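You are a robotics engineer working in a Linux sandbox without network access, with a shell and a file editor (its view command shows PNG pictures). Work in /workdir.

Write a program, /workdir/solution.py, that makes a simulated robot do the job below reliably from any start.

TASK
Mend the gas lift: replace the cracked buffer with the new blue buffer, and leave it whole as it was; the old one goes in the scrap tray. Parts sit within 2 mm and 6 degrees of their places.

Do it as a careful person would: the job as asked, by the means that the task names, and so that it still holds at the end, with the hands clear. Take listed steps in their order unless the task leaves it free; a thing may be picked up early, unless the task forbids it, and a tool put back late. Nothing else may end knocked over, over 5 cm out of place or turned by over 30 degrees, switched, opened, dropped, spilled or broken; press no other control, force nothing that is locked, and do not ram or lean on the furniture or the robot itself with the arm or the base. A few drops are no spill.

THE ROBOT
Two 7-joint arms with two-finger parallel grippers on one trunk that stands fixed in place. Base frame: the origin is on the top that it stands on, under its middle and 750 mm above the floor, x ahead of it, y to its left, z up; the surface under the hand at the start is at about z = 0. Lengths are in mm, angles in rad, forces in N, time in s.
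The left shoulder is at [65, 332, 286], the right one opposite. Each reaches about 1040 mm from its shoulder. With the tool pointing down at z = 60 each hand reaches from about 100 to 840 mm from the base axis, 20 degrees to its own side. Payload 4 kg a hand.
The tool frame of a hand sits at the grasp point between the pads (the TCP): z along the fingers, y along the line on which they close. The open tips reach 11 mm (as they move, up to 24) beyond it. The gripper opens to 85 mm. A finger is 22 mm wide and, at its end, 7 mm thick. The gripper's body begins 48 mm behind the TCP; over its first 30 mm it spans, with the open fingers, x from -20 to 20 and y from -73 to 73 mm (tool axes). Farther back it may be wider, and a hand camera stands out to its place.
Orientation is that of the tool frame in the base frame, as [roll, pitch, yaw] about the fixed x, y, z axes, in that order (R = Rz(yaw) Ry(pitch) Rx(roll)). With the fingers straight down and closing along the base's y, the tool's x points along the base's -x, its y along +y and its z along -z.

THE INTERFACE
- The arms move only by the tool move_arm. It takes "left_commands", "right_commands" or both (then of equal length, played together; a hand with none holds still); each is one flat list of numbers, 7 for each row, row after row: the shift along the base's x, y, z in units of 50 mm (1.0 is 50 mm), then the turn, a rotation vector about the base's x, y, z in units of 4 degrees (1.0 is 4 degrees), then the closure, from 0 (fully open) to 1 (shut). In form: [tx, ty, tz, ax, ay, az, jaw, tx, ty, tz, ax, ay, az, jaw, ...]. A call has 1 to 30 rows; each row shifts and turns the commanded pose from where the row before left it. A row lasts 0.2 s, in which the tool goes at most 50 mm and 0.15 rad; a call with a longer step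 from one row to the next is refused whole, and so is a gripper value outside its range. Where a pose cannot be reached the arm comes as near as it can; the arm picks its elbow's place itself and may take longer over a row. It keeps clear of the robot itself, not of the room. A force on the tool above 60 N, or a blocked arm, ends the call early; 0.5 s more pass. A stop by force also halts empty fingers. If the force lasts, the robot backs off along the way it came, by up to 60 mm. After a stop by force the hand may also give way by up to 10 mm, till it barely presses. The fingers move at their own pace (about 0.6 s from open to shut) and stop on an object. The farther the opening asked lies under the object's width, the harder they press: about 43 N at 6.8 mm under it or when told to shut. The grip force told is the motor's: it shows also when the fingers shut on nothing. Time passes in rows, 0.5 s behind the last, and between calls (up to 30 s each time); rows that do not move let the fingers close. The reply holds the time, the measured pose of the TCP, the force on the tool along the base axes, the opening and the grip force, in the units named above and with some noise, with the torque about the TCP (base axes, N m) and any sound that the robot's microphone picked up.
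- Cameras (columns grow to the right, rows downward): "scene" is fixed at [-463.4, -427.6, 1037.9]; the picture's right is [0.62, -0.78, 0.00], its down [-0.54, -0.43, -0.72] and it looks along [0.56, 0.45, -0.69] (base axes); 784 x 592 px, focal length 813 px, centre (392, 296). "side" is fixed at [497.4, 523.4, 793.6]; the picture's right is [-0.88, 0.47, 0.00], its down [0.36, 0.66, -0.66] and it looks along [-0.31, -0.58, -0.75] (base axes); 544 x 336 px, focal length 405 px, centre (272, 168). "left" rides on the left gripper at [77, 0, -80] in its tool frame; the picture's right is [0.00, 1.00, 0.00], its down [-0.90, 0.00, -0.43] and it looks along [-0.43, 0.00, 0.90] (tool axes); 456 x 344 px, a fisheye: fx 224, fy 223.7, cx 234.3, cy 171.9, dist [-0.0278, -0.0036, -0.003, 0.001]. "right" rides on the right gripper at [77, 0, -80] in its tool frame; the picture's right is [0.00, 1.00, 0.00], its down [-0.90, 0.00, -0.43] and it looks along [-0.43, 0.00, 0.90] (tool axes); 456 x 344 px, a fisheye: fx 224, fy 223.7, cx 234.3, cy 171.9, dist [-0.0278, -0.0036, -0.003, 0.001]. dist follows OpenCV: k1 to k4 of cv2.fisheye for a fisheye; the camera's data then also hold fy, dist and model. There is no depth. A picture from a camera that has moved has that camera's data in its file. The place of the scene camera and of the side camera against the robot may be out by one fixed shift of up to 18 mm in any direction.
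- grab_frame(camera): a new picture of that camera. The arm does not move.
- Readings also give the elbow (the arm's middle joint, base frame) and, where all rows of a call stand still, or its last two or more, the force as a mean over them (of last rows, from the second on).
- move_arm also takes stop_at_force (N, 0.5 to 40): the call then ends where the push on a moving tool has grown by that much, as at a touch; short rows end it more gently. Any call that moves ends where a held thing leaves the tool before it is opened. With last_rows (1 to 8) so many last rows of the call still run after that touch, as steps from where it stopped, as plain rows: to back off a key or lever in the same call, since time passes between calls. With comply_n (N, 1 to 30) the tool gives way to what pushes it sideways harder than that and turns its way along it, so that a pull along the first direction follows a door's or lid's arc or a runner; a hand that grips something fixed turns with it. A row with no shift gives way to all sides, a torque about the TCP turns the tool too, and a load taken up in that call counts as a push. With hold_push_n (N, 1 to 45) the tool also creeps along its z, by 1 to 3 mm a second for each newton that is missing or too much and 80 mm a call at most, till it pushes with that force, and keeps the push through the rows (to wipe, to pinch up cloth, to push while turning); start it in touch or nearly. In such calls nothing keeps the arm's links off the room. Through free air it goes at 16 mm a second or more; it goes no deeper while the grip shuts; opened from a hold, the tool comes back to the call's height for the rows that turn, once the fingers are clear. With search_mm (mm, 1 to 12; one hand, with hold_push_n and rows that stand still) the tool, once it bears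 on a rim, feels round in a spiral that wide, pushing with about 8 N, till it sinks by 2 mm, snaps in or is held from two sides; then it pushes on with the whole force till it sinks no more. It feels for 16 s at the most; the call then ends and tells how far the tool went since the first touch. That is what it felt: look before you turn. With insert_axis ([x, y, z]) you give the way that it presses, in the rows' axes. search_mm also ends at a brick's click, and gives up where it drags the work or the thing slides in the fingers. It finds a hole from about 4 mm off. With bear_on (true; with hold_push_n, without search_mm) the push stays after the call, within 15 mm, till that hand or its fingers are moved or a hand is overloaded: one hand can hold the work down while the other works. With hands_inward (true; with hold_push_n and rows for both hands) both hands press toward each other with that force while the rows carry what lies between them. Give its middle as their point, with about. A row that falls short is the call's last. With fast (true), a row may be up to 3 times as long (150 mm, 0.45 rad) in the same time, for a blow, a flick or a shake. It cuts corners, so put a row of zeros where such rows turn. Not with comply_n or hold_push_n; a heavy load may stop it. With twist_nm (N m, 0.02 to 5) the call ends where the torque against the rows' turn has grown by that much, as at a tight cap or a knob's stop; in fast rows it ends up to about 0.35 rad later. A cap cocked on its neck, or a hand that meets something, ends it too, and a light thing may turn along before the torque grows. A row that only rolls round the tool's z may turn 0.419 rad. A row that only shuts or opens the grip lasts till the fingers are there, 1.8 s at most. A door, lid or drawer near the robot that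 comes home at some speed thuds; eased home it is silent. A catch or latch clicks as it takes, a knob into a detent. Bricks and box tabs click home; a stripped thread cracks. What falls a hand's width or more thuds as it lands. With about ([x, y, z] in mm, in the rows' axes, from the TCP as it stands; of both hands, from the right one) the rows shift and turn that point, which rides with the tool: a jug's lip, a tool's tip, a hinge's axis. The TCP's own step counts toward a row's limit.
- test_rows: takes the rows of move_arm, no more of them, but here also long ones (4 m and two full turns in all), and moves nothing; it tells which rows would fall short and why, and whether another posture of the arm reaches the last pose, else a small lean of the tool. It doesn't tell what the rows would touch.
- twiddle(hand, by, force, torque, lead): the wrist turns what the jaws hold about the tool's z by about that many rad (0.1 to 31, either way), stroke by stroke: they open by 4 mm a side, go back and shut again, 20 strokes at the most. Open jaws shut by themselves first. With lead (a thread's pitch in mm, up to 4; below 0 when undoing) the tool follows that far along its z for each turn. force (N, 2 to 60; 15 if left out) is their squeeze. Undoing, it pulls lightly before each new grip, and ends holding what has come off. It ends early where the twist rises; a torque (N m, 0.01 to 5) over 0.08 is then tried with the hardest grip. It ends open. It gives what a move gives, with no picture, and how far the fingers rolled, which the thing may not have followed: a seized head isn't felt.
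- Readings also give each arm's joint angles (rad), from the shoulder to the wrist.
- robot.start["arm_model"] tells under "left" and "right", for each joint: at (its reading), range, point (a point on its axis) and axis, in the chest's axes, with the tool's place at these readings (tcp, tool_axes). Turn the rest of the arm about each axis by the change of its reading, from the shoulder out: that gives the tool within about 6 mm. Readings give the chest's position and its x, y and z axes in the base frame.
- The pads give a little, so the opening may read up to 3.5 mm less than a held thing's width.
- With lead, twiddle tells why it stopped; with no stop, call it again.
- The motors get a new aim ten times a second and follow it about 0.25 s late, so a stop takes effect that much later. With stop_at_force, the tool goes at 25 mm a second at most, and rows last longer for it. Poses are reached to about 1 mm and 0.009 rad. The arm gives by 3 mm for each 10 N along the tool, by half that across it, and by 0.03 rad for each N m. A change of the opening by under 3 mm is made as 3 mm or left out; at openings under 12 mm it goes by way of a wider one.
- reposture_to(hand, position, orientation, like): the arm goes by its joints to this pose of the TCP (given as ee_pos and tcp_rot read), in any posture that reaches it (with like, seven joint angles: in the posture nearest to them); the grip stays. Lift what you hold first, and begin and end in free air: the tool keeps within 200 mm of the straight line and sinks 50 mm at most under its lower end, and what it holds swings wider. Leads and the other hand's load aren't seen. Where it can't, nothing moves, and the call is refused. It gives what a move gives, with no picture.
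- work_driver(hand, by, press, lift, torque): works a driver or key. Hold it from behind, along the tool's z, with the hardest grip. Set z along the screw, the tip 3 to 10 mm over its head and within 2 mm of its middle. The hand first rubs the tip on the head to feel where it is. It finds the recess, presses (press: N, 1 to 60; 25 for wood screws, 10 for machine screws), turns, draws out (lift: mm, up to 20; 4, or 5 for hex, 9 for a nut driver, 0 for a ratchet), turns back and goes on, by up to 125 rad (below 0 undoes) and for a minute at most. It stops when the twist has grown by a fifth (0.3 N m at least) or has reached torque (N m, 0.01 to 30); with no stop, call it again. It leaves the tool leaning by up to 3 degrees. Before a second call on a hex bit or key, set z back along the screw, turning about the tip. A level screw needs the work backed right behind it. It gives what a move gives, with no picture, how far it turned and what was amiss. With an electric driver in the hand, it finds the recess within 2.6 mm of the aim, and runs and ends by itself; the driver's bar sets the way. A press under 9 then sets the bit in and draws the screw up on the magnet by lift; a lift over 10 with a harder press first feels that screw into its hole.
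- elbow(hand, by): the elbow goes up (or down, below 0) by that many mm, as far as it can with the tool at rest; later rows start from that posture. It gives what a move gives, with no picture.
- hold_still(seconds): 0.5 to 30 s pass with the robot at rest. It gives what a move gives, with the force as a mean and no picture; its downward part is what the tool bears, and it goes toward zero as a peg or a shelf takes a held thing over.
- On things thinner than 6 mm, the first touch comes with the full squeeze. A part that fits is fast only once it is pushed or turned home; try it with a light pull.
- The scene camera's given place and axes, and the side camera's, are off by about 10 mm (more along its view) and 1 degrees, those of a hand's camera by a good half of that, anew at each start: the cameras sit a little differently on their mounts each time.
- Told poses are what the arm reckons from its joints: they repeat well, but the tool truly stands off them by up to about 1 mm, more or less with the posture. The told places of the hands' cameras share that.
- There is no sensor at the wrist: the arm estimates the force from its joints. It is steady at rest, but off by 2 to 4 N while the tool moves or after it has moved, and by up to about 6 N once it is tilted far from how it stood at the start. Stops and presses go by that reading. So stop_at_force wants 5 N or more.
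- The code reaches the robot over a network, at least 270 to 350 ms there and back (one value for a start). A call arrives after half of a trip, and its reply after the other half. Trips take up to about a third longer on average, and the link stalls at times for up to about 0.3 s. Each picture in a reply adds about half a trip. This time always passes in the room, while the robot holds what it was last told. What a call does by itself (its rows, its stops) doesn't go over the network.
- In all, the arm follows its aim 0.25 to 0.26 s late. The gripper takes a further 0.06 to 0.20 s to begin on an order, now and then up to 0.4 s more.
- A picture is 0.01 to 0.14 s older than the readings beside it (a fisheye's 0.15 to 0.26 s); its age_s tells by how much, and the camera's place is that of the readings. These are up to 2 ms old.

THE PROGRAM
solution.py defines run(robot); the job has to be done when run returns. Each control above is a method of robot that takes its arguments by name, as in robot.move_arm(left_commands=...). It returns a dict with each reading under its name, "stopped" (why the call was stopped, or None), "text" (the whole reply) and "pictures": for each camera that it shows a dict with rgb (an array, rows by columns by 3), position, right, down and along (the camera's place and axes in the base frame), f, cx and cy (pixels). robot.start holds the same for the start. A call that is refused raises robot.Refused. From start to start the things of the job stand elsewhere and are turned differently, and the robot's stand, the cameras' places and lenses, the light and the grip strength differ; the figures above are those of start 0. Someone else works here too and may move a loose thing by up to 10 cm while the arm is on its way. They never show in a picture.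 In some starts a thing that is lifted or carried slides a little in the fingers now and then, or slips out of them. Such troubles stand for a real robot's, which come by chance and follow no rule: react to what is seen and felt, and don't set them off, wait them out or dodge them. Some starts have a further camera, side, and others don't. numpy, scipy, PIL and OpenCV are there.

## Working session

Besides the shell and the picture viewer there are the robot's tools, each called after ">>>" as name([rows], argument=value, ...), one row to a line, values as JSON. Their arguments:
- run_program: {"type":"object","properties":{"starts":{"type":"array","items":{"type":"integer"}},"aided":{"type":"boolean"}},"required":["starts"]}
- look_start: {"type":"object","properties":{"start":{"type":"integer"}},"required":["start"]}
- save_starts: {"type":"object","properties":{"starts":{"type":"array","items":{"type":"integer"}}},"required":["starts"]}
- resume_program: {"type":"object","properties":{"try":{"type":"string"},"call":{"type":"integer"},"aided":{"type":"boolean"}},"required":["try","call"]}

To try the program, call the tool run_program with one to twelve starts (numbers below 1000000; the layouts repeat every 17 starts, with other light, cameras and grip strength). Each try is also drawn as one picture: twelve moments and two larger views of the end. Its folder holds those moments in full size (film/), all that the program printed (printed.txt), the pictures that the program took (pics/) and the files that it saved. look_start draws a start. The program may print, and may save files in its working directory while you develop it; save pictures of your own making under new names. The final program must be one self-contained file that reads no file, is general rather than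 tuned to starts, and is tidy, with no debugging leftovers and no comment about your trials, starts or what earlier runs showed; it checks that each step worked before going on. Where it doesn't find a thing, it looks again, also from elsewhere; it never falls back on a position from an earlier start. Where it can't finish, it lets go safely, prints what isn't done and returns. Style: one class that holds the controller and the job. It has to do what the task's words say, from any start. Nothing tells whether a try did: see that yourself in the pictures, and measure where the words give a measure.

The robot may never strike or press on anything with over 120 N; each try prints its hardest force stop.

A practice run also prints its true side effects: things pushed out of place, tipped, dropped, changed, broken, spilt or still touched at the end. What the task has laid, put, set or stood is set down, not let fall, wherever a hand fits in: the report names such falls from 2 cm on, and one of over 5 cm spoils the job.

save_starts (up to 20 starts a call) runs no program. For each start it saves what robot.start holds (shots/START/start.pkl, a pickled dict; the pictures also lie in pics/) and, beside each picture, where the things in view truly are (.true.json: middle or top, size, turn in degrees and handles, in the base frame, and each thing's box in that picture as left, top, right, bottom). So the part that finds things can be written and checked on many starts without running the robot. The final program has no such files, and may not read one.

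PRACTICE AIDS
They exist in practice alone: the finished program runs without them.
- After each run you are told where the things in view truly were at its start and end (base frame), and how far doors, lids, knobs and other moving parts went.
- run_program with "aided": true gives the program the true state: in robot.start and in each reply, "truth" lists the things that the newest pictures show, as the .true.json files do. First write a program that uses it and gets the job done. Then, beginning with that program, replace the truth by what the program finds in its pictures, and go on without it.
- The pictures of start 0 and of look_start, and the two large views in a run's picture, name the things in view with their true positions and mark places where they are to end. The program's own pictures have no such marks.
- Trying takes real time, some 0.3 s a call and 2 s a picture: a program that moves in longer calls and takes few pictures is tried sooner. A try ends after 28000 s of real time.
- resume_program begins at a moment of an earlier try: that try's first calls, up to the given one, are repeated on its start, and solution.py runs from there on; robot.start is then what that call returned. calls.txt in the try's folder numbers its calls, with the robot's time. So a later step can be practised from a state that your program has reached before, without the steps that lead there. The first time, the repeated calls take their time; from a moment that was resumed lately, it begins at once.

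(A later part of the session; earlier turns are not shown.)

```bash
cd /workdir; cat > lg.sh <<'E'
grep -v "track\|peg \[\|sites\|lifted\|STEP\|guesses\|calibration\|rod offset\| arm \| fold \|survey" $1/log.txt | sed 's/\.\([0-9]\)[0-9]/.\1/g; s/\.0\b//g' | cut -c1-${2:-200}
E
grep -v "track\|peg \[\|sites\|lifted\|STEP\|guesses" runs/038_start12/log.txt | cut -c1-210
```

```text
391 c238 p0 START 12 0.71
397 c242 p1 sight tube 84.00 [-13.30 -11.25] 0.06 0.00
397 c242 p1 EXAM tube [296.87 -301.30] -> None TRUE [([242.0, -437.0, 25.0], 90)]
410 c254 p4 shape tube 0.27 0.57 [243.53 -437.17 43.32] [0.86 -0.41 0.31]
429 c263 p6 hollow [1.62 1.19]
429 c263 p6 EXAM tube [252.93 -418.35] -> [243.53 -437.17 43.32] [-0.86 0.41 -0.31] TRUE [([242.0, -437.0, 25.0], 90)]
429 c264 p6 plan tube 14.10 [245.01 -437.88 54.19 2.70 -0.15] [376.36 -623.17 54.19 1.32 -0.15]
453 c272 p7 TEXT stopped in row 11 (right hand): the held thing left the tool; the commanded pose is now the measured one
453 c272 p7 grip tube 38.90 26.30 [-0.5, 0.9, 18.6] [-0.61 0.18 6.81] [0.00 0.00]
453 c272 p7 MISHAP the tube was not gripped 38.90 [244.02 -437.25 54.19 2.70 -0.15]
475 c285 p11 shape tube 0.17 0.60 [243.49 -436.95 25.00] [-0.90 0.44 0.00]
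492 c294 p13 hollow [1.85 1.57]
492 c294 p13 EXAM tube [243.53 -437.17] -> [243.49 -436.95 25.00] [0.90 -0.44 -0.00] TRUE [([242.0, -436.0, 24.0], 90)]
492 c295 p13 plan tube 7.69 [249.05 -439.72 34.08 2.68 -0.60] [384.81 -617.37 69.71 0.48 0.97]
510 c302 p14 grip tube 48.40 24.30 [-0.8, -1.7, 1.5] [-0.55 0.12 -0.18] [0.00 0.00]
534 c311 p15 touch [3.49]
536 c312 p15 touch [3.49]
551 c322 p17 shape tube 0.35 0.22 [378.87 -621.02 63.50] [-0.00 0.00 1.00]
551 c322 p17 EXAM tube [376.77 -621.58] -> [378.87 -621.02 63.50] [-0.00 0.00 1.00] TRUE [([376.0, -622.0, 66.0], 180)]
554 c323 p17 RECOVERED tube 8
570 c335 p20 shape cap 0.68 0.58 [351.98 -393.48 7.00] [0.00 0.00 1.00]
570 c335 p20 hollow 1.02
570 c335 p20 EXAM cap [349.13 -393.05] -> [351.98 -393.48 7.00] [0.00 0.00 1.00] TRUE [([351.0, -394.0, 7.0], 0)]
570 c336 p20 plan cap 4.78 [352.60 -394.67 27.26 2.05 -0.07] [550.24 -428.52 36.26 0.90 -0.07]
582 c340 p21 sight cap 0.00 [-0.40 -0.75] 0.50 1.00
586 c342 p21 touch [7.04]
588 c343 p21 touch [6.14]
588 c343 p21 MISHAP something is in the way of the cap 31.10 [352.30 -394.34 31.40 2.05 -0.07]
608 c356 p25 shape cap 0.67 0.56 [351.65 -393.37 7.00] [0.00 -0.00 1.00]
608 c356 p25 hollow 1.02
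608 c356 p25 EXAM cap [351.98 -393.48] -> [351.65 -393.37 7.00] [0.00 0.00 1.00] TRUE [([351.0, -394.0, 7.0], 0)]
608 c357 p25 plan cap 4.36 [351.65 -393.37 26.50 1.84 0.00] [553.58 -428.43 35.50 0.90 0.00]
620 c361 p26 sight cap 0.00 [-0.20 -0.55] 0.51 1.00
628 c364 p26 grip cap 19.30 26.20 [-0.2, -0.4, -0.1] [-0.55 0.92 0.50] [0.00 0.00]
641 c369 p27 in hand cap -0.74 -0.59 0.29 19.30
647 c371 p27 touch [0.50]
659 c381 p29 shape cap 0.48 0.46 [555.59 -427.25 16.00] [-0.00 -0.00 1.00]
659 c381 p29 hollow 1.02
659 c381 p29 EXAM cap [554.80 -427.73] -> [555.59 -427.25 16.00] [0.00 0.00 1.00] TRUE [([555.0, -428.0, 16.0], 0)]
662 c382 p29 RECOVERED cap 8
679 c394 p32 shape cracked buffer 0.53 0.38 [260.20 -272.63 23.00] [0.00 0.00 1.00]
679 c394 p32 EXAM cracked buffer [259.73 -271.55] -> [260.20 -272.63 23.00] [0.00 0.00 1.00] TRUE [([260.0, -273.0, 23.0], 0)]
679 c395 p32 plan cracked buffer 8.91 [257.83 -264.16 44.28 4.98 -0.53] [170.78 -207.45 34.28 3.20 -0.53]
697 c400 p33 sight cracked buffer 14.00 [0.00 -0.20] 0.53 1.00
705 c403 p33 grip cracked buffer 19.60 21.50 [-0.6, 0.4, 0.4] [0.17 -0.44 0.42] [0.00 -0.30]
718 c409 p34 in hand cracked buffer 0.55 -0.03 0.40 19.60
724 c411 p34 touch [0.42]
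743 c422 p36 shape cracked buffer 0.61 0.49 [160.16 -207.08 13.00] [0.00 -0.00 1.00]
743 c422 p36 EXAM cracked buffer [158.00 -208.00] -> [160.16 -207.08 13.00] [0.00 -0.00 1.00] TRUE [([161.0, -207.0, 13.0], 0)]
746 c423 p36 RECOVERED cracked buffer 3
763 c435 p39 shape new buffer 0.62 0.47 [426.65 -444.21 18.00] [0.00 0.00 1.00]
763 c435 p39 EXAM new buffer [428.93 -445.35] -> [426.65 -444.21 18.00] [0.00 0.00 1.00] TRUE [([426.0, -444.0, 18.0], 0)]
763 c436 p39 plan new buffer 0.84 [426.65 -444.21 37.00 2.58 0.00] [508.49 -434.15 37.00 0.90 0.00]
776 c440 p40 sight new buffer 9.00 [-0.55 0.55] 0.62 1.00
784 c443 p40 grip new buffer 19.60 21.20 [0.0, -0.1, 1.1] [-1.00 0.86 -0.40] [0.00 -0.03]
794 c448 p41 in hand new buffer -0.12 0.16 0.36 19.60
800 c450 p41 touch [-0.40]
813 c460 p43 shape new buffer 0.60 0.47 [507.98 -434.44 18.00] [0.00 0.00 1.00]
813 c460 p43 EXAM new buffer [508.52 -433.08] -> [507.98 -434.44 18.00] [0.00 0.00 1.00] TRUE [([508.0, -434.0, 18.0], 0)]
816 c461 p43 RECOVERED new buffer 3
826 c469 p45 sight bearing 9.00 [-0.95 1.30] 0.49 0.80
826 c469 p45 EXAM bearing [388.33 -457.45] -> [387.38 -456.15 12.00] [0.00 0.00 1.00] TRUE [([387.0, -456.0, 12.0], 0)]
826 c470 p45 plan bearing 0.00 [387.38 -456.15 34.50 0.90 0.00] [387.66 -461.52 34.50 0.90 0.00]
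830 c473 p46 sight bearing 9.00 [0.00 -0.20] 0.47 0.85
837 c476 p46 grip bearing 21.30 30.40 [-0.1, -0.5, 0.0] [0.72 0.85 0.10] [0.00 -0.02]
843 c481 p47 in hand bearing -0.06 -0.24 0.31 21.30
849 c483 p47 touch [-0.00]
856 c489 p48 sight bearing 9.00 [0.00 -1.15] 0.49 0.79
856 c489 p48 EXAM bearing [387.83 -459.87] -> [387.83 -461.02 12.00] [0.00 0.00 1.00] TRUE [([388.0, -461.0, 12.0], 0)]
858 c490 p48 RECOVERED bearing 3
868 c498 p50 sight top washer 0.00 [2.70 1.20] 0.34 1.00
868 c498 p50 EXAM top washer [360.33 -367.15] -> [363.03 -365.95 1.00] [0.00 0.00 1.00] TRUE [([363.0, -366.0, 1.0], 0), ([325.0, -447.0, 1.0], 0), ([411.0, -409.0, 19.0], 0)]
868 c499 p50 plan top washer 2.04 [368.45 -369.39 24.97 2.58 0.15] [506.63 -483.06 42.97 0.90 0.15]
882 c503 p51 sight top washer 0.00 [-1.05 0.25] 0.69 1.00
886 c505 p51 touch [-0.67]
890 c507 p51 grip top washer 20.70 0.40 [-2.2, 0.2, 6.4] [-1.10 1.34 1.93] [-0.53 0.14]
894 c510 p51 plan top washer 2.04 [367.40 -369.14 24.97 2.58 0.15] [506.63 -483.06 42.97 0.90 0.15]
897 c513 p52 sight top washer 0.00 [1.00 0.65] 0.67 1.00
901 c515 p52 touch [-0.67]
909 c517 p52 grip top washer 20.40 0.10 [-0.2, 1.4, 4.6] [-0.80 0.59 2.03] [0.08 -0.41]
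913 c520 p52 plan top washer 2.04 [368.40 -368.49 24.97 2.58 0.15] [506.63 -483.06 42.97 0.90 0.15]
916 c523 p53 sight top washer 0.00 [0.25 -0.10] 0.68 1.00
920 c525 p53 touch [-0.57]
924 c527 p53 grip top washer 21.60 0.60 [-1.4, -0.4, 5.3] [-0.75 0.49 1.93] [-0.37 0.08]
928 c530 p53 plan top washer 2.04 [368.65 -368.59 24.97 2.58 0.15] [506.63 -483.06 42.97 0.90 0.15]
931 c533 p54 sight top washer 0.00 [1.20 1.75] 0.67 1.00
935 c535 p54 touch [-0.37]
939 c537 p54 grip top washer 21.30 0.80 [-1.1, 0.9, 4.9] [-1.05 0.44 1.93] [-0.17 -0.11]
943 c540 p54 plan top washer 2.04 [369.85 -366.84 24.97 2.58 0.15] [506.63 -483.06 42.97 0.90 0.15]
946 c543 p55 sight top washer 0.00 [0.25 -0.30] 0.70 1.00
950 c545 p55 touch [-0.77]
955 c547 p55 grip top washer 21.30 0.10 [0.0, -1.8, 4.4] [-0.20 1.74 2.03] [0.17 0.14]
958 c550 p55 plan top washer 2.04 [370.10 -367.14 24.97 2.58 0.15] [506.63 -483.06 42.97 0.90 0.15]
962 c553 p56 sight top washer 0.00 [0.80 1.40] 0.67 1.00
966 c555 p56 touch [-0.67]
969 c557 p56 grip top washer 21.30 0.10 [-1.1, 1.6, 5.3] [-0.50 1.94 1.93] [-0.10 0.36]
973 c560 p56 plan top washer 2.04 [370.90 -365.74 24.97 2.58 0.15] [506.63 -483.06 42.97 0.90 0.15]
976 c563 p57 sight top washer 0.00 [1.20 1.20] 0.66 1.00
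984 c566 p57 grip top washer 21.60 6.60 [-2.6, 0.3, 13.9] [-2.10 1.44 1.83] [-1.01 0.72]
988 c569 p57 plan top washer 2.04 [372.10 -364.54 24.97 2.58 0.15] [506.63 -483.06 42.97 0.90 0.15]
992 c572 p58 sight top washer 0.00 [0.45 0.25] 0.68 1.00
996 c574 p58 touch [-0.57]
999 c576 p58 grip top washer 21.60 0.10 [-0.6, 1.0, 4.8] [-0.25 1.49 1.93] [0.63 0.10]
1003 c579 p58 plan top washer 2.04 [372.55 -364.29 24.97 2.58 0.15] [506.63 -483.06 42.97 0.90 0.15]
1006 c582 p59 sight top washer 0.00 [-0.50 -0.50] 0.69 1.00
1010 c584 p59 touch [-0.57]
1019 c586 p59 grip top washer 20.70 0.20 [-0.3, -0.4, 4.5] [0.55 0.39 2.13] [1.17 0.95]
1023 c589 p59 plan top washer 2.04 [372.05 -364.79 24.97 2.58 0.15] [506.63 -483.06 42.97 0.90 0.15]
1026 c592 p60 sight top washer 0.00 [0.25 -1.05] 0.69 1.00
1033 c595 p60 grip top washer 26.00 21.80 [-2.2, 1.0, 8.4] [1.00 0.64 0.43] [1.05 0.14]
1034 c596 p60 TEXT stopped in row 4 (right hand): the held thing left the tool; the commanded pose is now the measured one
1034 c596 p60 MISHAP the top washer slipped out of the fingers 19.90 [372.95 -365.41 29.40 2.58 0.15]
1051 c605 p63 sight top washer 0.00 [2.70 1.75] 0.28 1.00
1051 c605 p63 EXAM top washer [366.88 -362.40] -> [369.58 -360.65 1.00] [0.00 0.00 1.00] TRUE [([369.0, -360.0, 1.0], 0), ([325.0, -447.0, 1.0], 0), ([411.0, -409.0, 19.0], 0)]
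1051 c606 p63 plan top washer 3.30 [364.55 -356.67 24.97 2.47 -0.15] [500.59 -383.57 42.97 0.90 -0.15]
1064 c610 p64 sight top washer 0.00 [-0.85 1.00] 0.53 1.00
1067 c612 p64 touch [-0.77]
1071 c614 p64 grip top washer 21.60 0.40 [0.0, -0.1, 3.3] [1.00 0.87 1.83] [-0.00 0.29]
1075 c617 p64 plan top washer 2.75 [374.15 -363.09 24.97 2.58 0.15] [506.56 -481.82 42.97 0.90 0.15]
1086 c621 p65 sight top washer 0.00 [-0.10 -0.30] 0.70 1.00
1090 c623 p65 touch [-0.77]
1094 c625 p65 grip top washer 20.70 0.00 [0.0, 0.0, 6.4] [0.05 1.09 2.23] [0.32 0.18]
1098 c628 p65 plan top washer 2.80 [374.05 -363.39 24.97 2.58 0.15] [506.56 -481.82 42.97 0.90 0.15]
1101 c631 p66 sight top washer 0.00 [1.00 0.05] 0.68 1.00
1105 c633 p66 touch [-0.57]
1109 c635 p66 grip top washer 21.30 0.00 [-0.2, 1.2, 4.3] [-1.75 1.44 2.03] [-0.95 -0.37]
1113 c638 p66 plan top washer 3.20 [375.05 -363.34 24.97 2.58 0.15] [506.56 -481.82 42.97 0.90 0.15]
1116 c641 p67 sight top washer 0.00 [-0.10 0.25] 0.67 1.00
1123 c644 p67 grip top washer 21.30 1.30 [-1.4, 1.7, 13.7] [-1.05 1.69 1.83] [-0.94 0.84]
1128 c647 p67 plan top washer 3.09 [374.95 -363.09 24.97 2.58 0.15] [506.56 -481.82 42.97 0.90 0.15]
1130 c650 p68 sight top washer 0.00 [1.00 1.00] 0.67 1.00
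1135 c652 p68 touch [-0.87]
1138 c654 p68 grip top washer 20.40 0.30 [-0.5, -0.8, 4.4] [-0.65 0.69 2.43] [0.26 -0.16]
1142 c657 p68 plan top washer 3.22 [375.95 -362.09 24.97 2.58 0.15] [506.56 -481.82 42.97 0.90 0.15]
1145 c660 p69 sight top washer 0.00 [0.25 -0.10] 0.69 1.00
1149 c662 p69 touch [-0.77]
1153 c664 p69 TEXT stopped in row 7 (right hand): the held thing left the tool; the commanded pose is now the measured one
1153 c664 p69 grip top washer 20.70 0.10 [-1.0, 0.6, -1.3] [0.40 0.49 2.43] [1.06 0.28]
1157 c667 p69 plan top washer 3.36 [376.20 -362.19 24.97 2.58 0.15] [506.56 -481.82 42.97 0.90 0.15]
1160 c670 p70 sight top washer 0.00 [-0.65 -0.70] 0.69 1.00
1167 c673 p70 grip top washer 25.50 17.00 [0.1, -0.7, 9.7] [-0.45 0.59 0.43] [0.04 0.31]
1168 c674 p70 TEXT stopped in row 5 (right hand): the held thing left the tool; the commanded pose is now the measured one
1168 c674 p70 MISHAP the top washer slipped out of the fingers 19.90 [375.31 -362.63 30.80 2.58 0.15]
1176 c679 p72 FAILED all tries with the top washer have failed
1193 c690 p75 sight upper washer 0.00 [1.55 -0.70] 0.29 1.00
1193 c690 p75 EXAM upper washer [369.43 -359.55] -> [370.98 -360.25 1.00] [0.00 0.00 1.00] TRUE [([371.0, -360.0, 1.0], 0), ([325.0, -447.0, 1.0], 0), ([411.0, -409.0, 19.0], 0)]
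1193 c691 p75 plan upper washer 3.48 [376.39 -363.69 24.97 2.58 0.15] [506.73 -482.91 42.97 0.90 0.15]
1206 c695 p76 sight upper washer 0.00 [-0.70 0.45] 0.68 1.00
1210 c697 p76 touch [-0.87]
1214 c699 p76 grip upper washer 20.40 0.20 [0.4, 0.6, 6.4] [0.01 1.84 2.13] [-0.49 0.88]
1218 c702 p76 plan upper washer 3.06 [375.69 -363.24 24.97 2.58 0.15] [506.73 -482.91 42.97 0.90 0.15]
1221 c705 p77 sight upper washer 0.00 [1.00 1.20] 0.64 1.00
1226 c707 p77 touch [-0.87]
1229 c709 p77 grip upper washer 21.30 0.20 [-0.3, 1.1, 3.6] [0.21 1.34 2.23] [-0.53 0.43]
1233 c712 p77 plan upper washer 3.14 [376.69 -362.04 24.97 2.58 0.15] [506.73 -482.91 42.97 0.90 0.15]
1236 c715 p78 sight upper washer 0.00 [1.20 0.65] 0.65 1.00
1243 c718 p78 grip upper washer 25.20 17.00 [1.4, 0.5, 8.7] [1.21 -0.91 0.23] [1.60 0.06]
1245 c719 p78 TEXT stopped in row 5 (right hand): the held thing left the tool; the commanded pose is now the measured one
1245 c719 p78 MISHAP the upper washer slipped out of the fingers 19.60 [379.07 -362.16 32.20 2.58 0.15]
1261 c728 p81 sight upper washer 0.00 [1.00 -1.25] 0.30 1.00
1261 c728 p81 EXAM upper washer [372.48 -357.95] -> [373.48 -359.20 1.00] [0.00 0.00 1.00] TRUE [([374.0, -359.0, 1.0], 0), ([325.0, -447.0, 1.0], 0), ([411.0, -409.0, 19.0], 0)]
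1261 c729 p81 plan upper washer 2.34 [368.45 -355.22 24.97 2.47 -0.15] [500.67 -383.50 42.97 0.90 -0.15]
1274 c733 p82 sight upper washer 0.00 [0.10 0.65] 0.37 1.00
1278 c735 p82 touch [-0.97]
1282 c737 p82 grip upper washer 25.20 18.80 [1.1, 1.0, -0.6] [-1.25 0.77 0.33] [-0.30 -0.58]
1296 c743 p83 in hand upper washer -0.27 -0.22 0.37 25.20
1302 c745 p83 touch [-6.70 0.30]
1302 c745 p83 down 0 0.30 -6.70 [-0.5, 0.8, 0.8]
1306 c748 p84 sight upper washer 18.00 [0.40 0.20] 0.36 1.00
1309 c749 p84 RECOVERED upper washer 9
1320 c757 p86 sight lower washer 18.00 [1.70 0.75] 0.51 1.00
1320 c757 p86 EXAM lower washer [409.76 -409.46] -> [411.46 -408.71 19.00] [0.00 0.00 1.00] TRUE [([496.0, -389.0, 19.0], 0), ([325.0, -447.0, 1.0], 0), ([411.0, -409.0, 19.0], 0)]
1322 c758 p86 RECOVERED lower washer 1
```

```bash
cd /workdir && wc -l core.py && sed -n 1,420p core.py
```

```text
1328 core.py
"""Mend a gas lift: strip it, swap its cracked buffer for the blue one and build it up again.

One arm does the job. A pose is (x, y, z, yaw, lean): fingers down, turned about the vertical and
leaning about the line on which they close. Lengths are in mm, angles in rad, forces in N.
"""
import re
from types import SimpleNamespace

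import cv2
import numpy as np
from scipy.optimize import least_squares
from scipy.spatial.transform import Rotation

UP = np.array([0., 0., 1.])
RISE = np.array([0., 0., 1., 0., 0.])

FULL_OPENING = 85.
FINGER = 24.                    # fingertips beyond the tool point
UPPER_ARM, FOREARM = 421., 314.
WRIST = 309.5                   # wrist behind the tool point
REACH = 258., 718.              # easy range of the distance from shoulder to wrist
GIVE = .55                      # by which the arm yields to a steady push, per newton
HAND = np.array([               # spheres round the hand, in the tool frame: x, y, z, radius
    [82, 0, -88, 36], [0, 45, -55, 32], [0, -45, -55, 32], [0, 0, -110, 50], [50, 25, -148, 36], [50, -25, -148, 36],
    [0, 0, -170, 50], [0, 0, -240, 52], [0, 0, -310, 65]], float)
CAMERA = np.array([77., 0., -80.])
FINGER_ROW = 195                # the fingers show below this row of a hand camera's picture

ROD_TOP = 209.
PLATE_TOP = 14.
BOARD_TOP = 9.
PEG_SEAT, PEG_TOP = 18., 25.
TRAY_FLOOR, TRAY_RIM = 4., 30.
HOVER = 28.                     # gap under a part, or under the fingertips, when looking
CRUISE = 260., 355.             # range of heights for crossing the table
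FLAT_LEAN = .15                 # upright fingers ride over a washer that lies flat; their corners pinch it
PATIENCE = 40                   # steps spent on one part before giving up; a mishap counts as four

# From the top down: colour, radius, bore radius, height, seat on the rod, tool point above the underside,
# greatest lean of the tool.
PARTS = {
    'cap': ('red', 10., 0., 14., 199., 26.5, .45),
    'top washer': ('steel', 13., 5., 2., 196., 20.5, .15),
    'tube': ('black', 25., 0., 127., 65., 127., .3),
    'upper washer': ('steel', 13., 5., 2., 188., 20.3, .15),
    'bearing': ('brass', 11., 5., 6., 182., 25.5, .15),
    'lower washer': ('steel', 13., 5., 2., 180., 19.5, .15),
    'cracked buffer': ('brown', 11., 4.5, 18., 162., 28., .45),
    'new buffer': ('blue', 11., 4.5, 18., 162., 28., .45),
}

METALS = 'steel', 'brass'
TABLE_TOP = 117, 137, 120       # its red, green and blue in white light

# Ranges of hue, saturation and value.
COLOURS = {
    'yellow': ((35, 58), (.47, 1), (.3, 1)),
    'wood': ((28, 58), (.17, .47), (.45, 1)),
    'green': ((80, 170), (.08, .5), (.25, 1)),
    'red': ((-15, 13), (.33, 1), (.18, 1)),
    'blue': ((200, 240), (.42, 1), (.2, 1)),
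    'brown': ((16, 36), (.3, .7), (.1, .6)),
    'brass': ((15, 60), (.15, 1), (.25, 1)),
    'steel': ((-60, 300), (0, .17), (.22, 1)),
    'black': ((-60, 300), (0, .5), (0, .33)),
}


def heading(angle):
    return np.stack([np.cos(angle), np.sin(angle)], -1)


def spin(angle):
    return np.array([[np.cos(angle), -np.sin(angle)], [np.sin(angle), np.cos(angle)]])


def at_height(xy, z):
    xy = np.asarray(xy, float)
    return np.concatenate([xy, np.broadcast_to(z, xy.shape[:-1])[..., None]], -1)


def grid(centre, span, step):
    steps = np.arange(-span, span + step / 2, step)
    return np.asarray(centre, float)[:2] + np.stack(np.meshgrid(steps, steps, indexing='ij'), -1)


def beyond(slab, xy):
    """How far points lie outside the outline of the stand's plate, the board or the tray."""
    return (abs((xy - slab.pose[:2]) @ spin(slab.pose[2])) - slab.half).max(-1)


def distances(free):
    """For each cell of a 5 mm grid, the distance to the nearest one that isn't free."""
    return 5 * cv2.distanceTransform(np.pad(np.uint8(free), 1), cv2.DIST_L2, 5)[1:-1, 1:-1]


def tool_axes(pose):
    return Rotation.from_euler('ZY', pose[3:5]).as_matrix() * [-1, 1, -1]


def colour_cast(picture):
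    """A camera's gains for red, green and blue, judged by the green table top."""
    rgb = np.float32(picture['rgb'])
    hue, saturation, value = cv2.split(cv2.cvtColor(rgb / 255, cv2.COLOR_RGB2HSV))
    gains = np.median(rgb[(hue > 70) & (hue < 190) & (saturation > .07) & (value > .25)], 0) / TABLE_TOP
    return np.float32(gains / gains.mean())


def as_view(picture, cast):
    return SimpleNamespace(
        rgb=np.float32(picture['rgb']) / cast, eye=np.array(picture['position'], float),
        axes=np.array([picture[axis] for axis in ('right', 'down', 'along')], float).T,
        focal=np.array([picture['f'], picture.get('fy', picture['f'])]),
        middle=np.array([picture['cx'], picture['cy']]),
        dist=picture['dist'] if picture.get('model') == 'fisheye' else None)


def remounted(view, mount):
    """The view with its camera shifted and turned in its own axes."""
    return SimpleNamespace(**{**vars(view), 'eye': view.eye + view.axes @ mount[:3],
                              'axes': view.axes @ Rotation.from_rotvec(mount[3:6]).as_matrix()})


def project(view, points):
    local = (points - view.eye) @ view.axes
    radius = np.hypot(local[..., 0], local[..., 1]) + 1e-9
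    angle = np.minimum(np.arctan2(radius, local[..., 2]), 1.4)
    spread = np.tan(angle) if view.dist is None else angle * np.polyval([*view.dist[::-1], 1], angle ** 2)
    return view.middle + view.focal * local[..., :2] * (spread / radius)[..., None]


def clear_line(eye, point, obstacles):
    """By how much a line of sight passes the nearest of some upright cylinders."""
    way, offsets = (eye - point)[:2], obstacles[:, :2] - point[:2]
    under_top = (obstacles[:, 3] - point[2]) / (eye[2] - point[2])
    along = np.minimum(offsets @ way / (way @ way + 1e-9), under_top).clip(0, 1)
    return (np.linalg.norm(along[:, None] * way - offsets, axis=1) - obstacles[:, 2]).min()


def sample(image, pixels, how=cv2.INTER_CUBIC):
    pixels = pixels.astype(np.float32)
    return cv2.remap(image, pixels[..., 0], pixels[..., 1], how)


def coloured(view, colour):
    smooth = cv2.GaussianBlur(view.rgb / 255, (0, 0), .7)
    hsv = cv2.cvtColor(smooth, cv2.COLOR_RGB2HSV)
    hsv[..., 0] = (hsv[..., 0] + 60) % 360 - 60
    low, high = np.array(COLOURS[colour]).T
    return ((hsv >= low) & (hsv <= high)).all(-1).astype(np.float32)


def tinted(view, weights):
    return cv2.GaussianBlur(view.rgb @ np.float32(weights), (0, 0), .6)


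def colour_map(views, colour, points):
    """For each point, the share of the views that see it in this colour."""
    votes = seen = 0
    for view in views:
        pixels = project(view, points)
        votes = votes + sample(coloured(view, colour), pixels, cv2.INTER_LINEAR)
        seen = seen + sample(np.float32(view.rgb.max(-1) > 45), pixels, cv2.INTER_LINEAR)
    return np.float32(votes / np.maximum(seen, 1))


def find_square(views, thing):
    """Rough (x, y, turn) of a flat square of one colour anywhere on the table, and a score up to 1."""
    cells = grid((350, 0), 760, 4)
    shares = colour_map(views, thing.colour, at_height(cells, thing.top))
    best = -1, None
    for turn in np.radians(np.arange(0, 90, 5)):
        outside = abs(grid((0, 0), 180, 4) @ spin(turn)).max(-1) - thing.half.mean()
        inside, around = outside < -4, (outside > 6) & (outside < 26)
        kernel = np.float32(inside / inside.sum() - around / around.sum())
        scores = cv2.filter2D(shares, -1, kernel, borderType=cv2.BORDER_CONSTANT)
        if scores.max() > best[0]:
            best = scores.max(), np.r_[cells.reshape(-1, 2)[scores.argmax()], turn]
    return best[1], best[0]


def traced(view, points, outward):
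    """Pixels of points on level rims, and the rims' outward normals in the picture."""
    pixels, ahead = project(view, np.array([points, points + .1 * np.cross(UP, outward)]))
    normals = (ahead - pixels)[..., ::-1] * [-1, 1]
    return pixels, normals / np.linalg.norm(normals, axis=-1, keepdims=True)


def silhouette(view, rim, outward, bottom, top):
    facing = ((view.eye[:2] - rim) * outward).sum(1) > 0
    return traced(view, at_height(rim, np.where(facing, bottom, top)), at_height(outward, 0))


def slab_outline(view, pose, half, top):
    sides = np.repeat(heading(np.arange(4) * np.pi / 2), 24, 0)
    along = np.tile(np.linspace(-.92, .92, 24), 4)[:, None] * sides @ spin(np.pi / 2)
    turn = spin(pose[2]).T
    return silhouette(view, pose[:2] + (sides + along) * half @ turn, sides @ turn, 0, top)


def round_outline(view, xy, radius, bottom, top):
    outward = heading(np.linspace(0, 2 * np.pi, 60, endpoint=False))
    return silhouette(view, xy + radius * outward, outward, bottom, top)


def find_edges(field, pixels, normals, reach):
    """Where the field falls most steeply along each normal, whether clearly so, and whether in view."""
    steps = np.arange(-reach - 1, reach + 1.01, .25)
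    profile = sample(field, pixels[:, None] + steps[:, None] * normals[:, None])
    fall = profile[:, :-8] - profile[:, 8:]
    strength = fall.max(1)
    near_peak = abs(np.arange(fall.shape[1]) - fall.argmax(1)[:, None]) <= 6
    weight = np.maximum(fall - .6 * strength[:, None], 0) * near_peak
    offset = weight @ steps[4:-4] / (weight.sum(1) + 1e-9)
    half = np.array(field.shape[::-1]) / 2
    in_view = (abs(pixels - half) < half - 5).all(1) & (np.linalg.norm(pixels - half, axis=1) < .92 * half[0])
    clear = strength > max(12, .4 * np.percentile(strength, 80))
    return pixels + offset[:, None] * normals, clear & in_view, in_view


def fit_outlines(fields, outlines, guess, spread, reaches):
    """Parameters that lay outlines(parameters) on the fields' edges, and the share of points that fit."""
    guess, spread = np.array(guess, float), np.array(spread, float)
    step = np.zeros(len(guess))
    for reach in reaches:
        lines = outlines(guess + step * spread)
        found = [find_edges(field, *line, reach) for field, line in zip(fields, lines)]
        targets, clear, in_view = (np.concatenate(column) for column in zip(*found))
        normals = np.concatenate([line[1] for line in lines])

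        def misses(trial):
            pixels = np.concatenate([line[0] for line in outlines(guess + trial * spread)])
            return np.r_[((pixels - targets) * normals).sum(1)[clear], .3 * trial]

        result = least_squares(misses, step, loss='cauchy', f_scale=max(.4, reach / 8), max_nfev=12)
        step = result.x
    fitting = (abs(result.fun[:clear.sum()]) < 1).sum()
    return guess + step * spread, fitting / max(in_view.sum(), len(in_view) / 2)


def rim_scores(view, centres, rims):
    """How well edges in the picture follow level circles (radius, height, all round?) about each centre."""
    image = cv2.GaussianBlur(view.rgb, (0, 0), .5)
    middle = centres.mean(0)
    points, outward = [], []
    for radius, height, all_round in rims:
        ways = at_height(heading(np.linspace(0, 2 * np.pi, 48 if radius > 6 else 24, endpoint=False)), 0)
        ways = ways[all_round | (ways @ (view.eye - middle) > radius)]
        points.append(radius * ways + height * UP)
        outward.append(ways)
    points = np.concatenate(points)
    normals = traced(view, middle + points, np.concatenate(outward))[1]
    pixels = project(view, centres[:, None] + points)
    across, along = (np.linalg.norm(sample(image, pixels + way) - sample(image, pixels - way), axis=-1)
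                     for way in (.7 * normals, .7 * normals[:, ::-1] * [-1, 1]))
    return ((across - along) / (across + along + 20)).mean(1)


def match_rims(view, xy, z, rims, span):
    """The best place within span of xy for a round thing whose underside is at z, and its score."""
    for reach, step in ((span, .75), (.8, .2)):
        centres = at_height(grid(xy, reach, step).reshape(-1, 2), z)
        scores = rim_scores(view, centres, rims)
        xy = centres[scores.argmax(), :2]
    return xy, scores.max()


def find_circles(view, radius, z):
    """The dozen likeliest places in a view for a level circle at this height."""
    cells = grid(view.eye, 360, 1.5)
    plan = sample(view.rgb, project(view, at_height(cells, z)))
    slope = np.gradient(plan, axis=0) + 1j * np.gradient(plan, axis=1)
    edges = (slope ** 2).sum(-1) / ((abs(slope) ** 2).sum(-1) + 60)
    offsets = grid((0, 0), 30, 1.5) @ [1, 1j]
    ring = np.exp(-((abs(offsets) - radius) / 1.3) ** 2 + 2j * np.angle(offsets))
    scores = cv2.filter2D(edges.real, -1, ring.real) + cv2.filter2D(edges.imag, -1, ring.imag)
    return peaks(cells, scores, 0)


def find_blobs(view, part):
    """The dozen likeliest places in a view for a patch of a part's colour and size."""
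    cells, size = grid(view.eye, 360, 2), np.sqrt(part.radius * part.height / 2)
    pixels = project(view, at_height(cells, 5 + size))
    plan = sample(coloured(view, part.colour), pixels, cv2.INTER_LINEAR) * (pixels[..., 1] < FINGER_ROW)
    return peaks(cells, cv2.GaussianBlur(plan, (0, 0), .25 * size) - cv2.GaussianBlur(plan, (0, 0), .9 * size), .2)


def peaks(cells, scores, least):
    highest = (scores == cv2.dilate(scores, np.ones((13, 13)))) & (scores > least)
    return cells[highest][np.argsort(-scores[highest])[:12]]


def unit(vectors):
    return vectors / (np.linalg.norm(vectors, axis=-1, keepdims=True) + 1e-9)


def tipped(tip, toward):
    """The axis of a thing that is tipped from upright toward a heading."""
    return at_height(np.sin(tip)[..., None] * heading(toward), np.cos(tip))


def depth(part, axis):
    """How far the lowest point of a part lies under its middle."""
    return part.height / 2 * abs(axis[..., 2]) + part.radius * np.linalg.norm(axis[..., :2], axis=-1)


def shape_scores(view, mask, part, middles, axes, margin):
    """For each pose of a cylinder, by how much a mask is fuller just inside its outline than just outside."""
    around = np.r_[np.linspace(.1, 3.04, 9), np.linspace(3.24, 6.18, 9), [0] * 7, [np.pi] * 7][:, None]
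    along = np.r_[[1] * 9, [-1] * 9, np.tile(np.linspace(-.8, .8, 7), 2)][:, None]
    middles, axes = middles[:, None], axes[:, None]
    rays = unit(middles - view.eye)
    side = unit(np.cross(rays, axes))
    ahead, across = np.cross(side, rays), np.cross(side, axes)
    flatness = (ahead * across).sum(-1, keepdims=True)
    rims = part.radius * (np.cos(around) * side + np.sin(around) * np.sign(flatness) * across)
    outward = margin * unit(np.cos(around) * (abs(flatness) + .01) * side + np.sin(around) * ahead)
    points = middles + rims + part.height / 2 * along * axes
    inside, outside = (sample(mask, project(view, points + way), cv2.INTER_LINEAR) for way in (-outward, outward))
    return (inside - outside).mean(1)


def fit_shape(views, part, xy, ground, tips):
    """The score, middle and axis of a coloured part that rests on ground(xy) near xy, within a range of tips."""
    random = np.random.default_rng(0)
    masks = [cv2.GaussianBlur(coloured(view, part.colour), (0, 0), .8) for view in views]
    size = max(part.radius, part.height / 3)
    poses = np.r_[xy, np.mean(tips), 0] + random.uniform(-1, 1, (5000, 4)) * [size, size, .2, np.pi]
    for scale in np.geomspace(1, .06, 9):
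        poses[:, 2] = poses[:, 2].clip(*tips)
        axes = tipped(poses[:, 2], poses[:, 3])
        lowest = poses[:, :2] - part.height / 2 * axes[:, :2] * (poses[:, 2:3] < 1.55)
        middles = at_height(poses[:, :2], ground(lowest) + depth(part, axes))
        margin = part.radius * max(.3 * scale, .1)
        scores = np.mean([shape_scores(*seen, part, middles, axes, margin) for seen in zip(views, masks)], 0)
        best = np.argsort(-scores)[:60]
        poses = np.repeat(poses[best], 25, 0) + random.normal(0, scale, (1500, 4)) * [.2 * size, .2 * size, .3, .4]
    return scores[best[0]], middles[best[0]], axes[best[0]]


def hollowness(view, part, middle, axis):
    """The contrast within the end of a part that an axis points to: near 1 for a closed end."""
    side = unit(np.cross(axis, middle - view.eye))
    ways = heading(np.linspace(0, 2 * np.pi, 24)) @ [side, np.cross(axis, side)]
    radii = np.linspace(1, part.radius - 3.5, 10)[:, None, None]
    shades = sample(view.rgb.max(-1), project(view, middle + part.height / 2 * axis + radii * ways))
    darkest, usual = np.percentile(shades, (8, 60))
    return (usual + 10) / (darkest + 10)


class GasLiftRepair:
    """Drives one arm and its camera through the repair. A step that can't be done raises RuntimeError."""

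    def __init__(self, robot):
        self.robot = robot
        self.reading = robot.start
        self.heard = []

        self.hand = self.shoulder = self.other_shoulder = self.untwisted = self.work_yaw = None
        self.aim = self.axes = None             # the commanded pose and its tool axes
        self.opening = FULL_OPENING
        self.held = None
        self.hang = FINGER                      # how far under the tool point the held part ends
        self.grip = None                        # its middle and axis in the tool frame, and its width
        self.random = np.random.default_rng(0)

        self.tool_in_camera = None
        self.mount = np.zeros(6)
        self.casts = {name: colour_cast(robot.start['pictures'][name]) for name in ('left', 'right', 'scene')}
        self.jaw_middles = [0.]
        self.views = []
        self.table = None

        self.stand = self.slab('stand', 'yellow', (1, 0, -1), (70, 70), 12., PLATE_TOP)
        self.board = self.slab('peg board', 'wood', (1, -.7, -.3), (97.5, 97.5), BOARD_TOP, BOARD_TOP)
        self.tray = self.slab('scrap tray', 'red', (1, -1, 0), (55, 55), 20., TRAY_FLOOR)
        self.slabs = self.stand, self.board, self.tray
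        self.rod = None
        self.pegs, self.pins = [], []           # pegs take washers; pins are only in the way
        self.parts = [self.part(name, *details) for name, details in PARTS.items()]
        self.cap, _, self.tube, self.greasy_washer, _, _, self.old_buffer, self.new_buffer = self.parts
        self.covering = self.parts[:-2]

    @staticmethod
    def slab(name, colour, tint, half, top, floor):
        """A flat thing whose outline shows at the height top, and on whose floor parts can rest."""
        return SimpleNamespace(name=name, colour=colour, tint=tint, half=np.array(half, float), top=top, floor=floor,
                               pose=None)

    @staticmethod
    def part(name, colour, radius, bore, height, seat, hang, lean):
        underside, top = (2., 4.) if name == 'bearing' else (0., height)
        rims = [(radius, top, True)]
        if name != 'tube':
            rims.append((radius, underside, False))
        if bore:
            rims.append((bore, top, True))
        ways = heading(np.linspace(0, 2 * np.pi, 24, endpoint=False))
        face = at_height(np.linspace(.6 * radius * ways, .85 * radius * ways, 3), top)
        return SimpleNamespace(name=name, colour=colour, radius=radius, bore=bore, height=height, seat=seat,
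                               hang=hang, lean=lean, rims=rims, face=face, site=None, axis=UP, leads=[], stray=False,
                               trim=0., effort=0)

    @staticmethod
    def site(base, xy, z, top=0., pinned=False):
        """A place for a part's underside, on base or on the table, with a top to clear; a pin's, if pinned."""
        spot = np.array(xy, float) if base is None else (xy - base.pose[:2]) @ spin(base.pose[2])
        return SimpleNamespace(base=base, spot=spot, z=z, top=top, pinned=pinned)

    @staticmethod
    def where(site):
        return site.spot if site.base is None else site.base.pose[:2] + spin(site.base.pose[2]) @ site.spot

    def seat(self, part):
        return self.site(self.stand, self.where(self.rod), part.seat, ROD_TOP, True)

    def is_seat(self, site):
        return site is not None and site.pinned and site.base is self.stand

    @staticmethod
```

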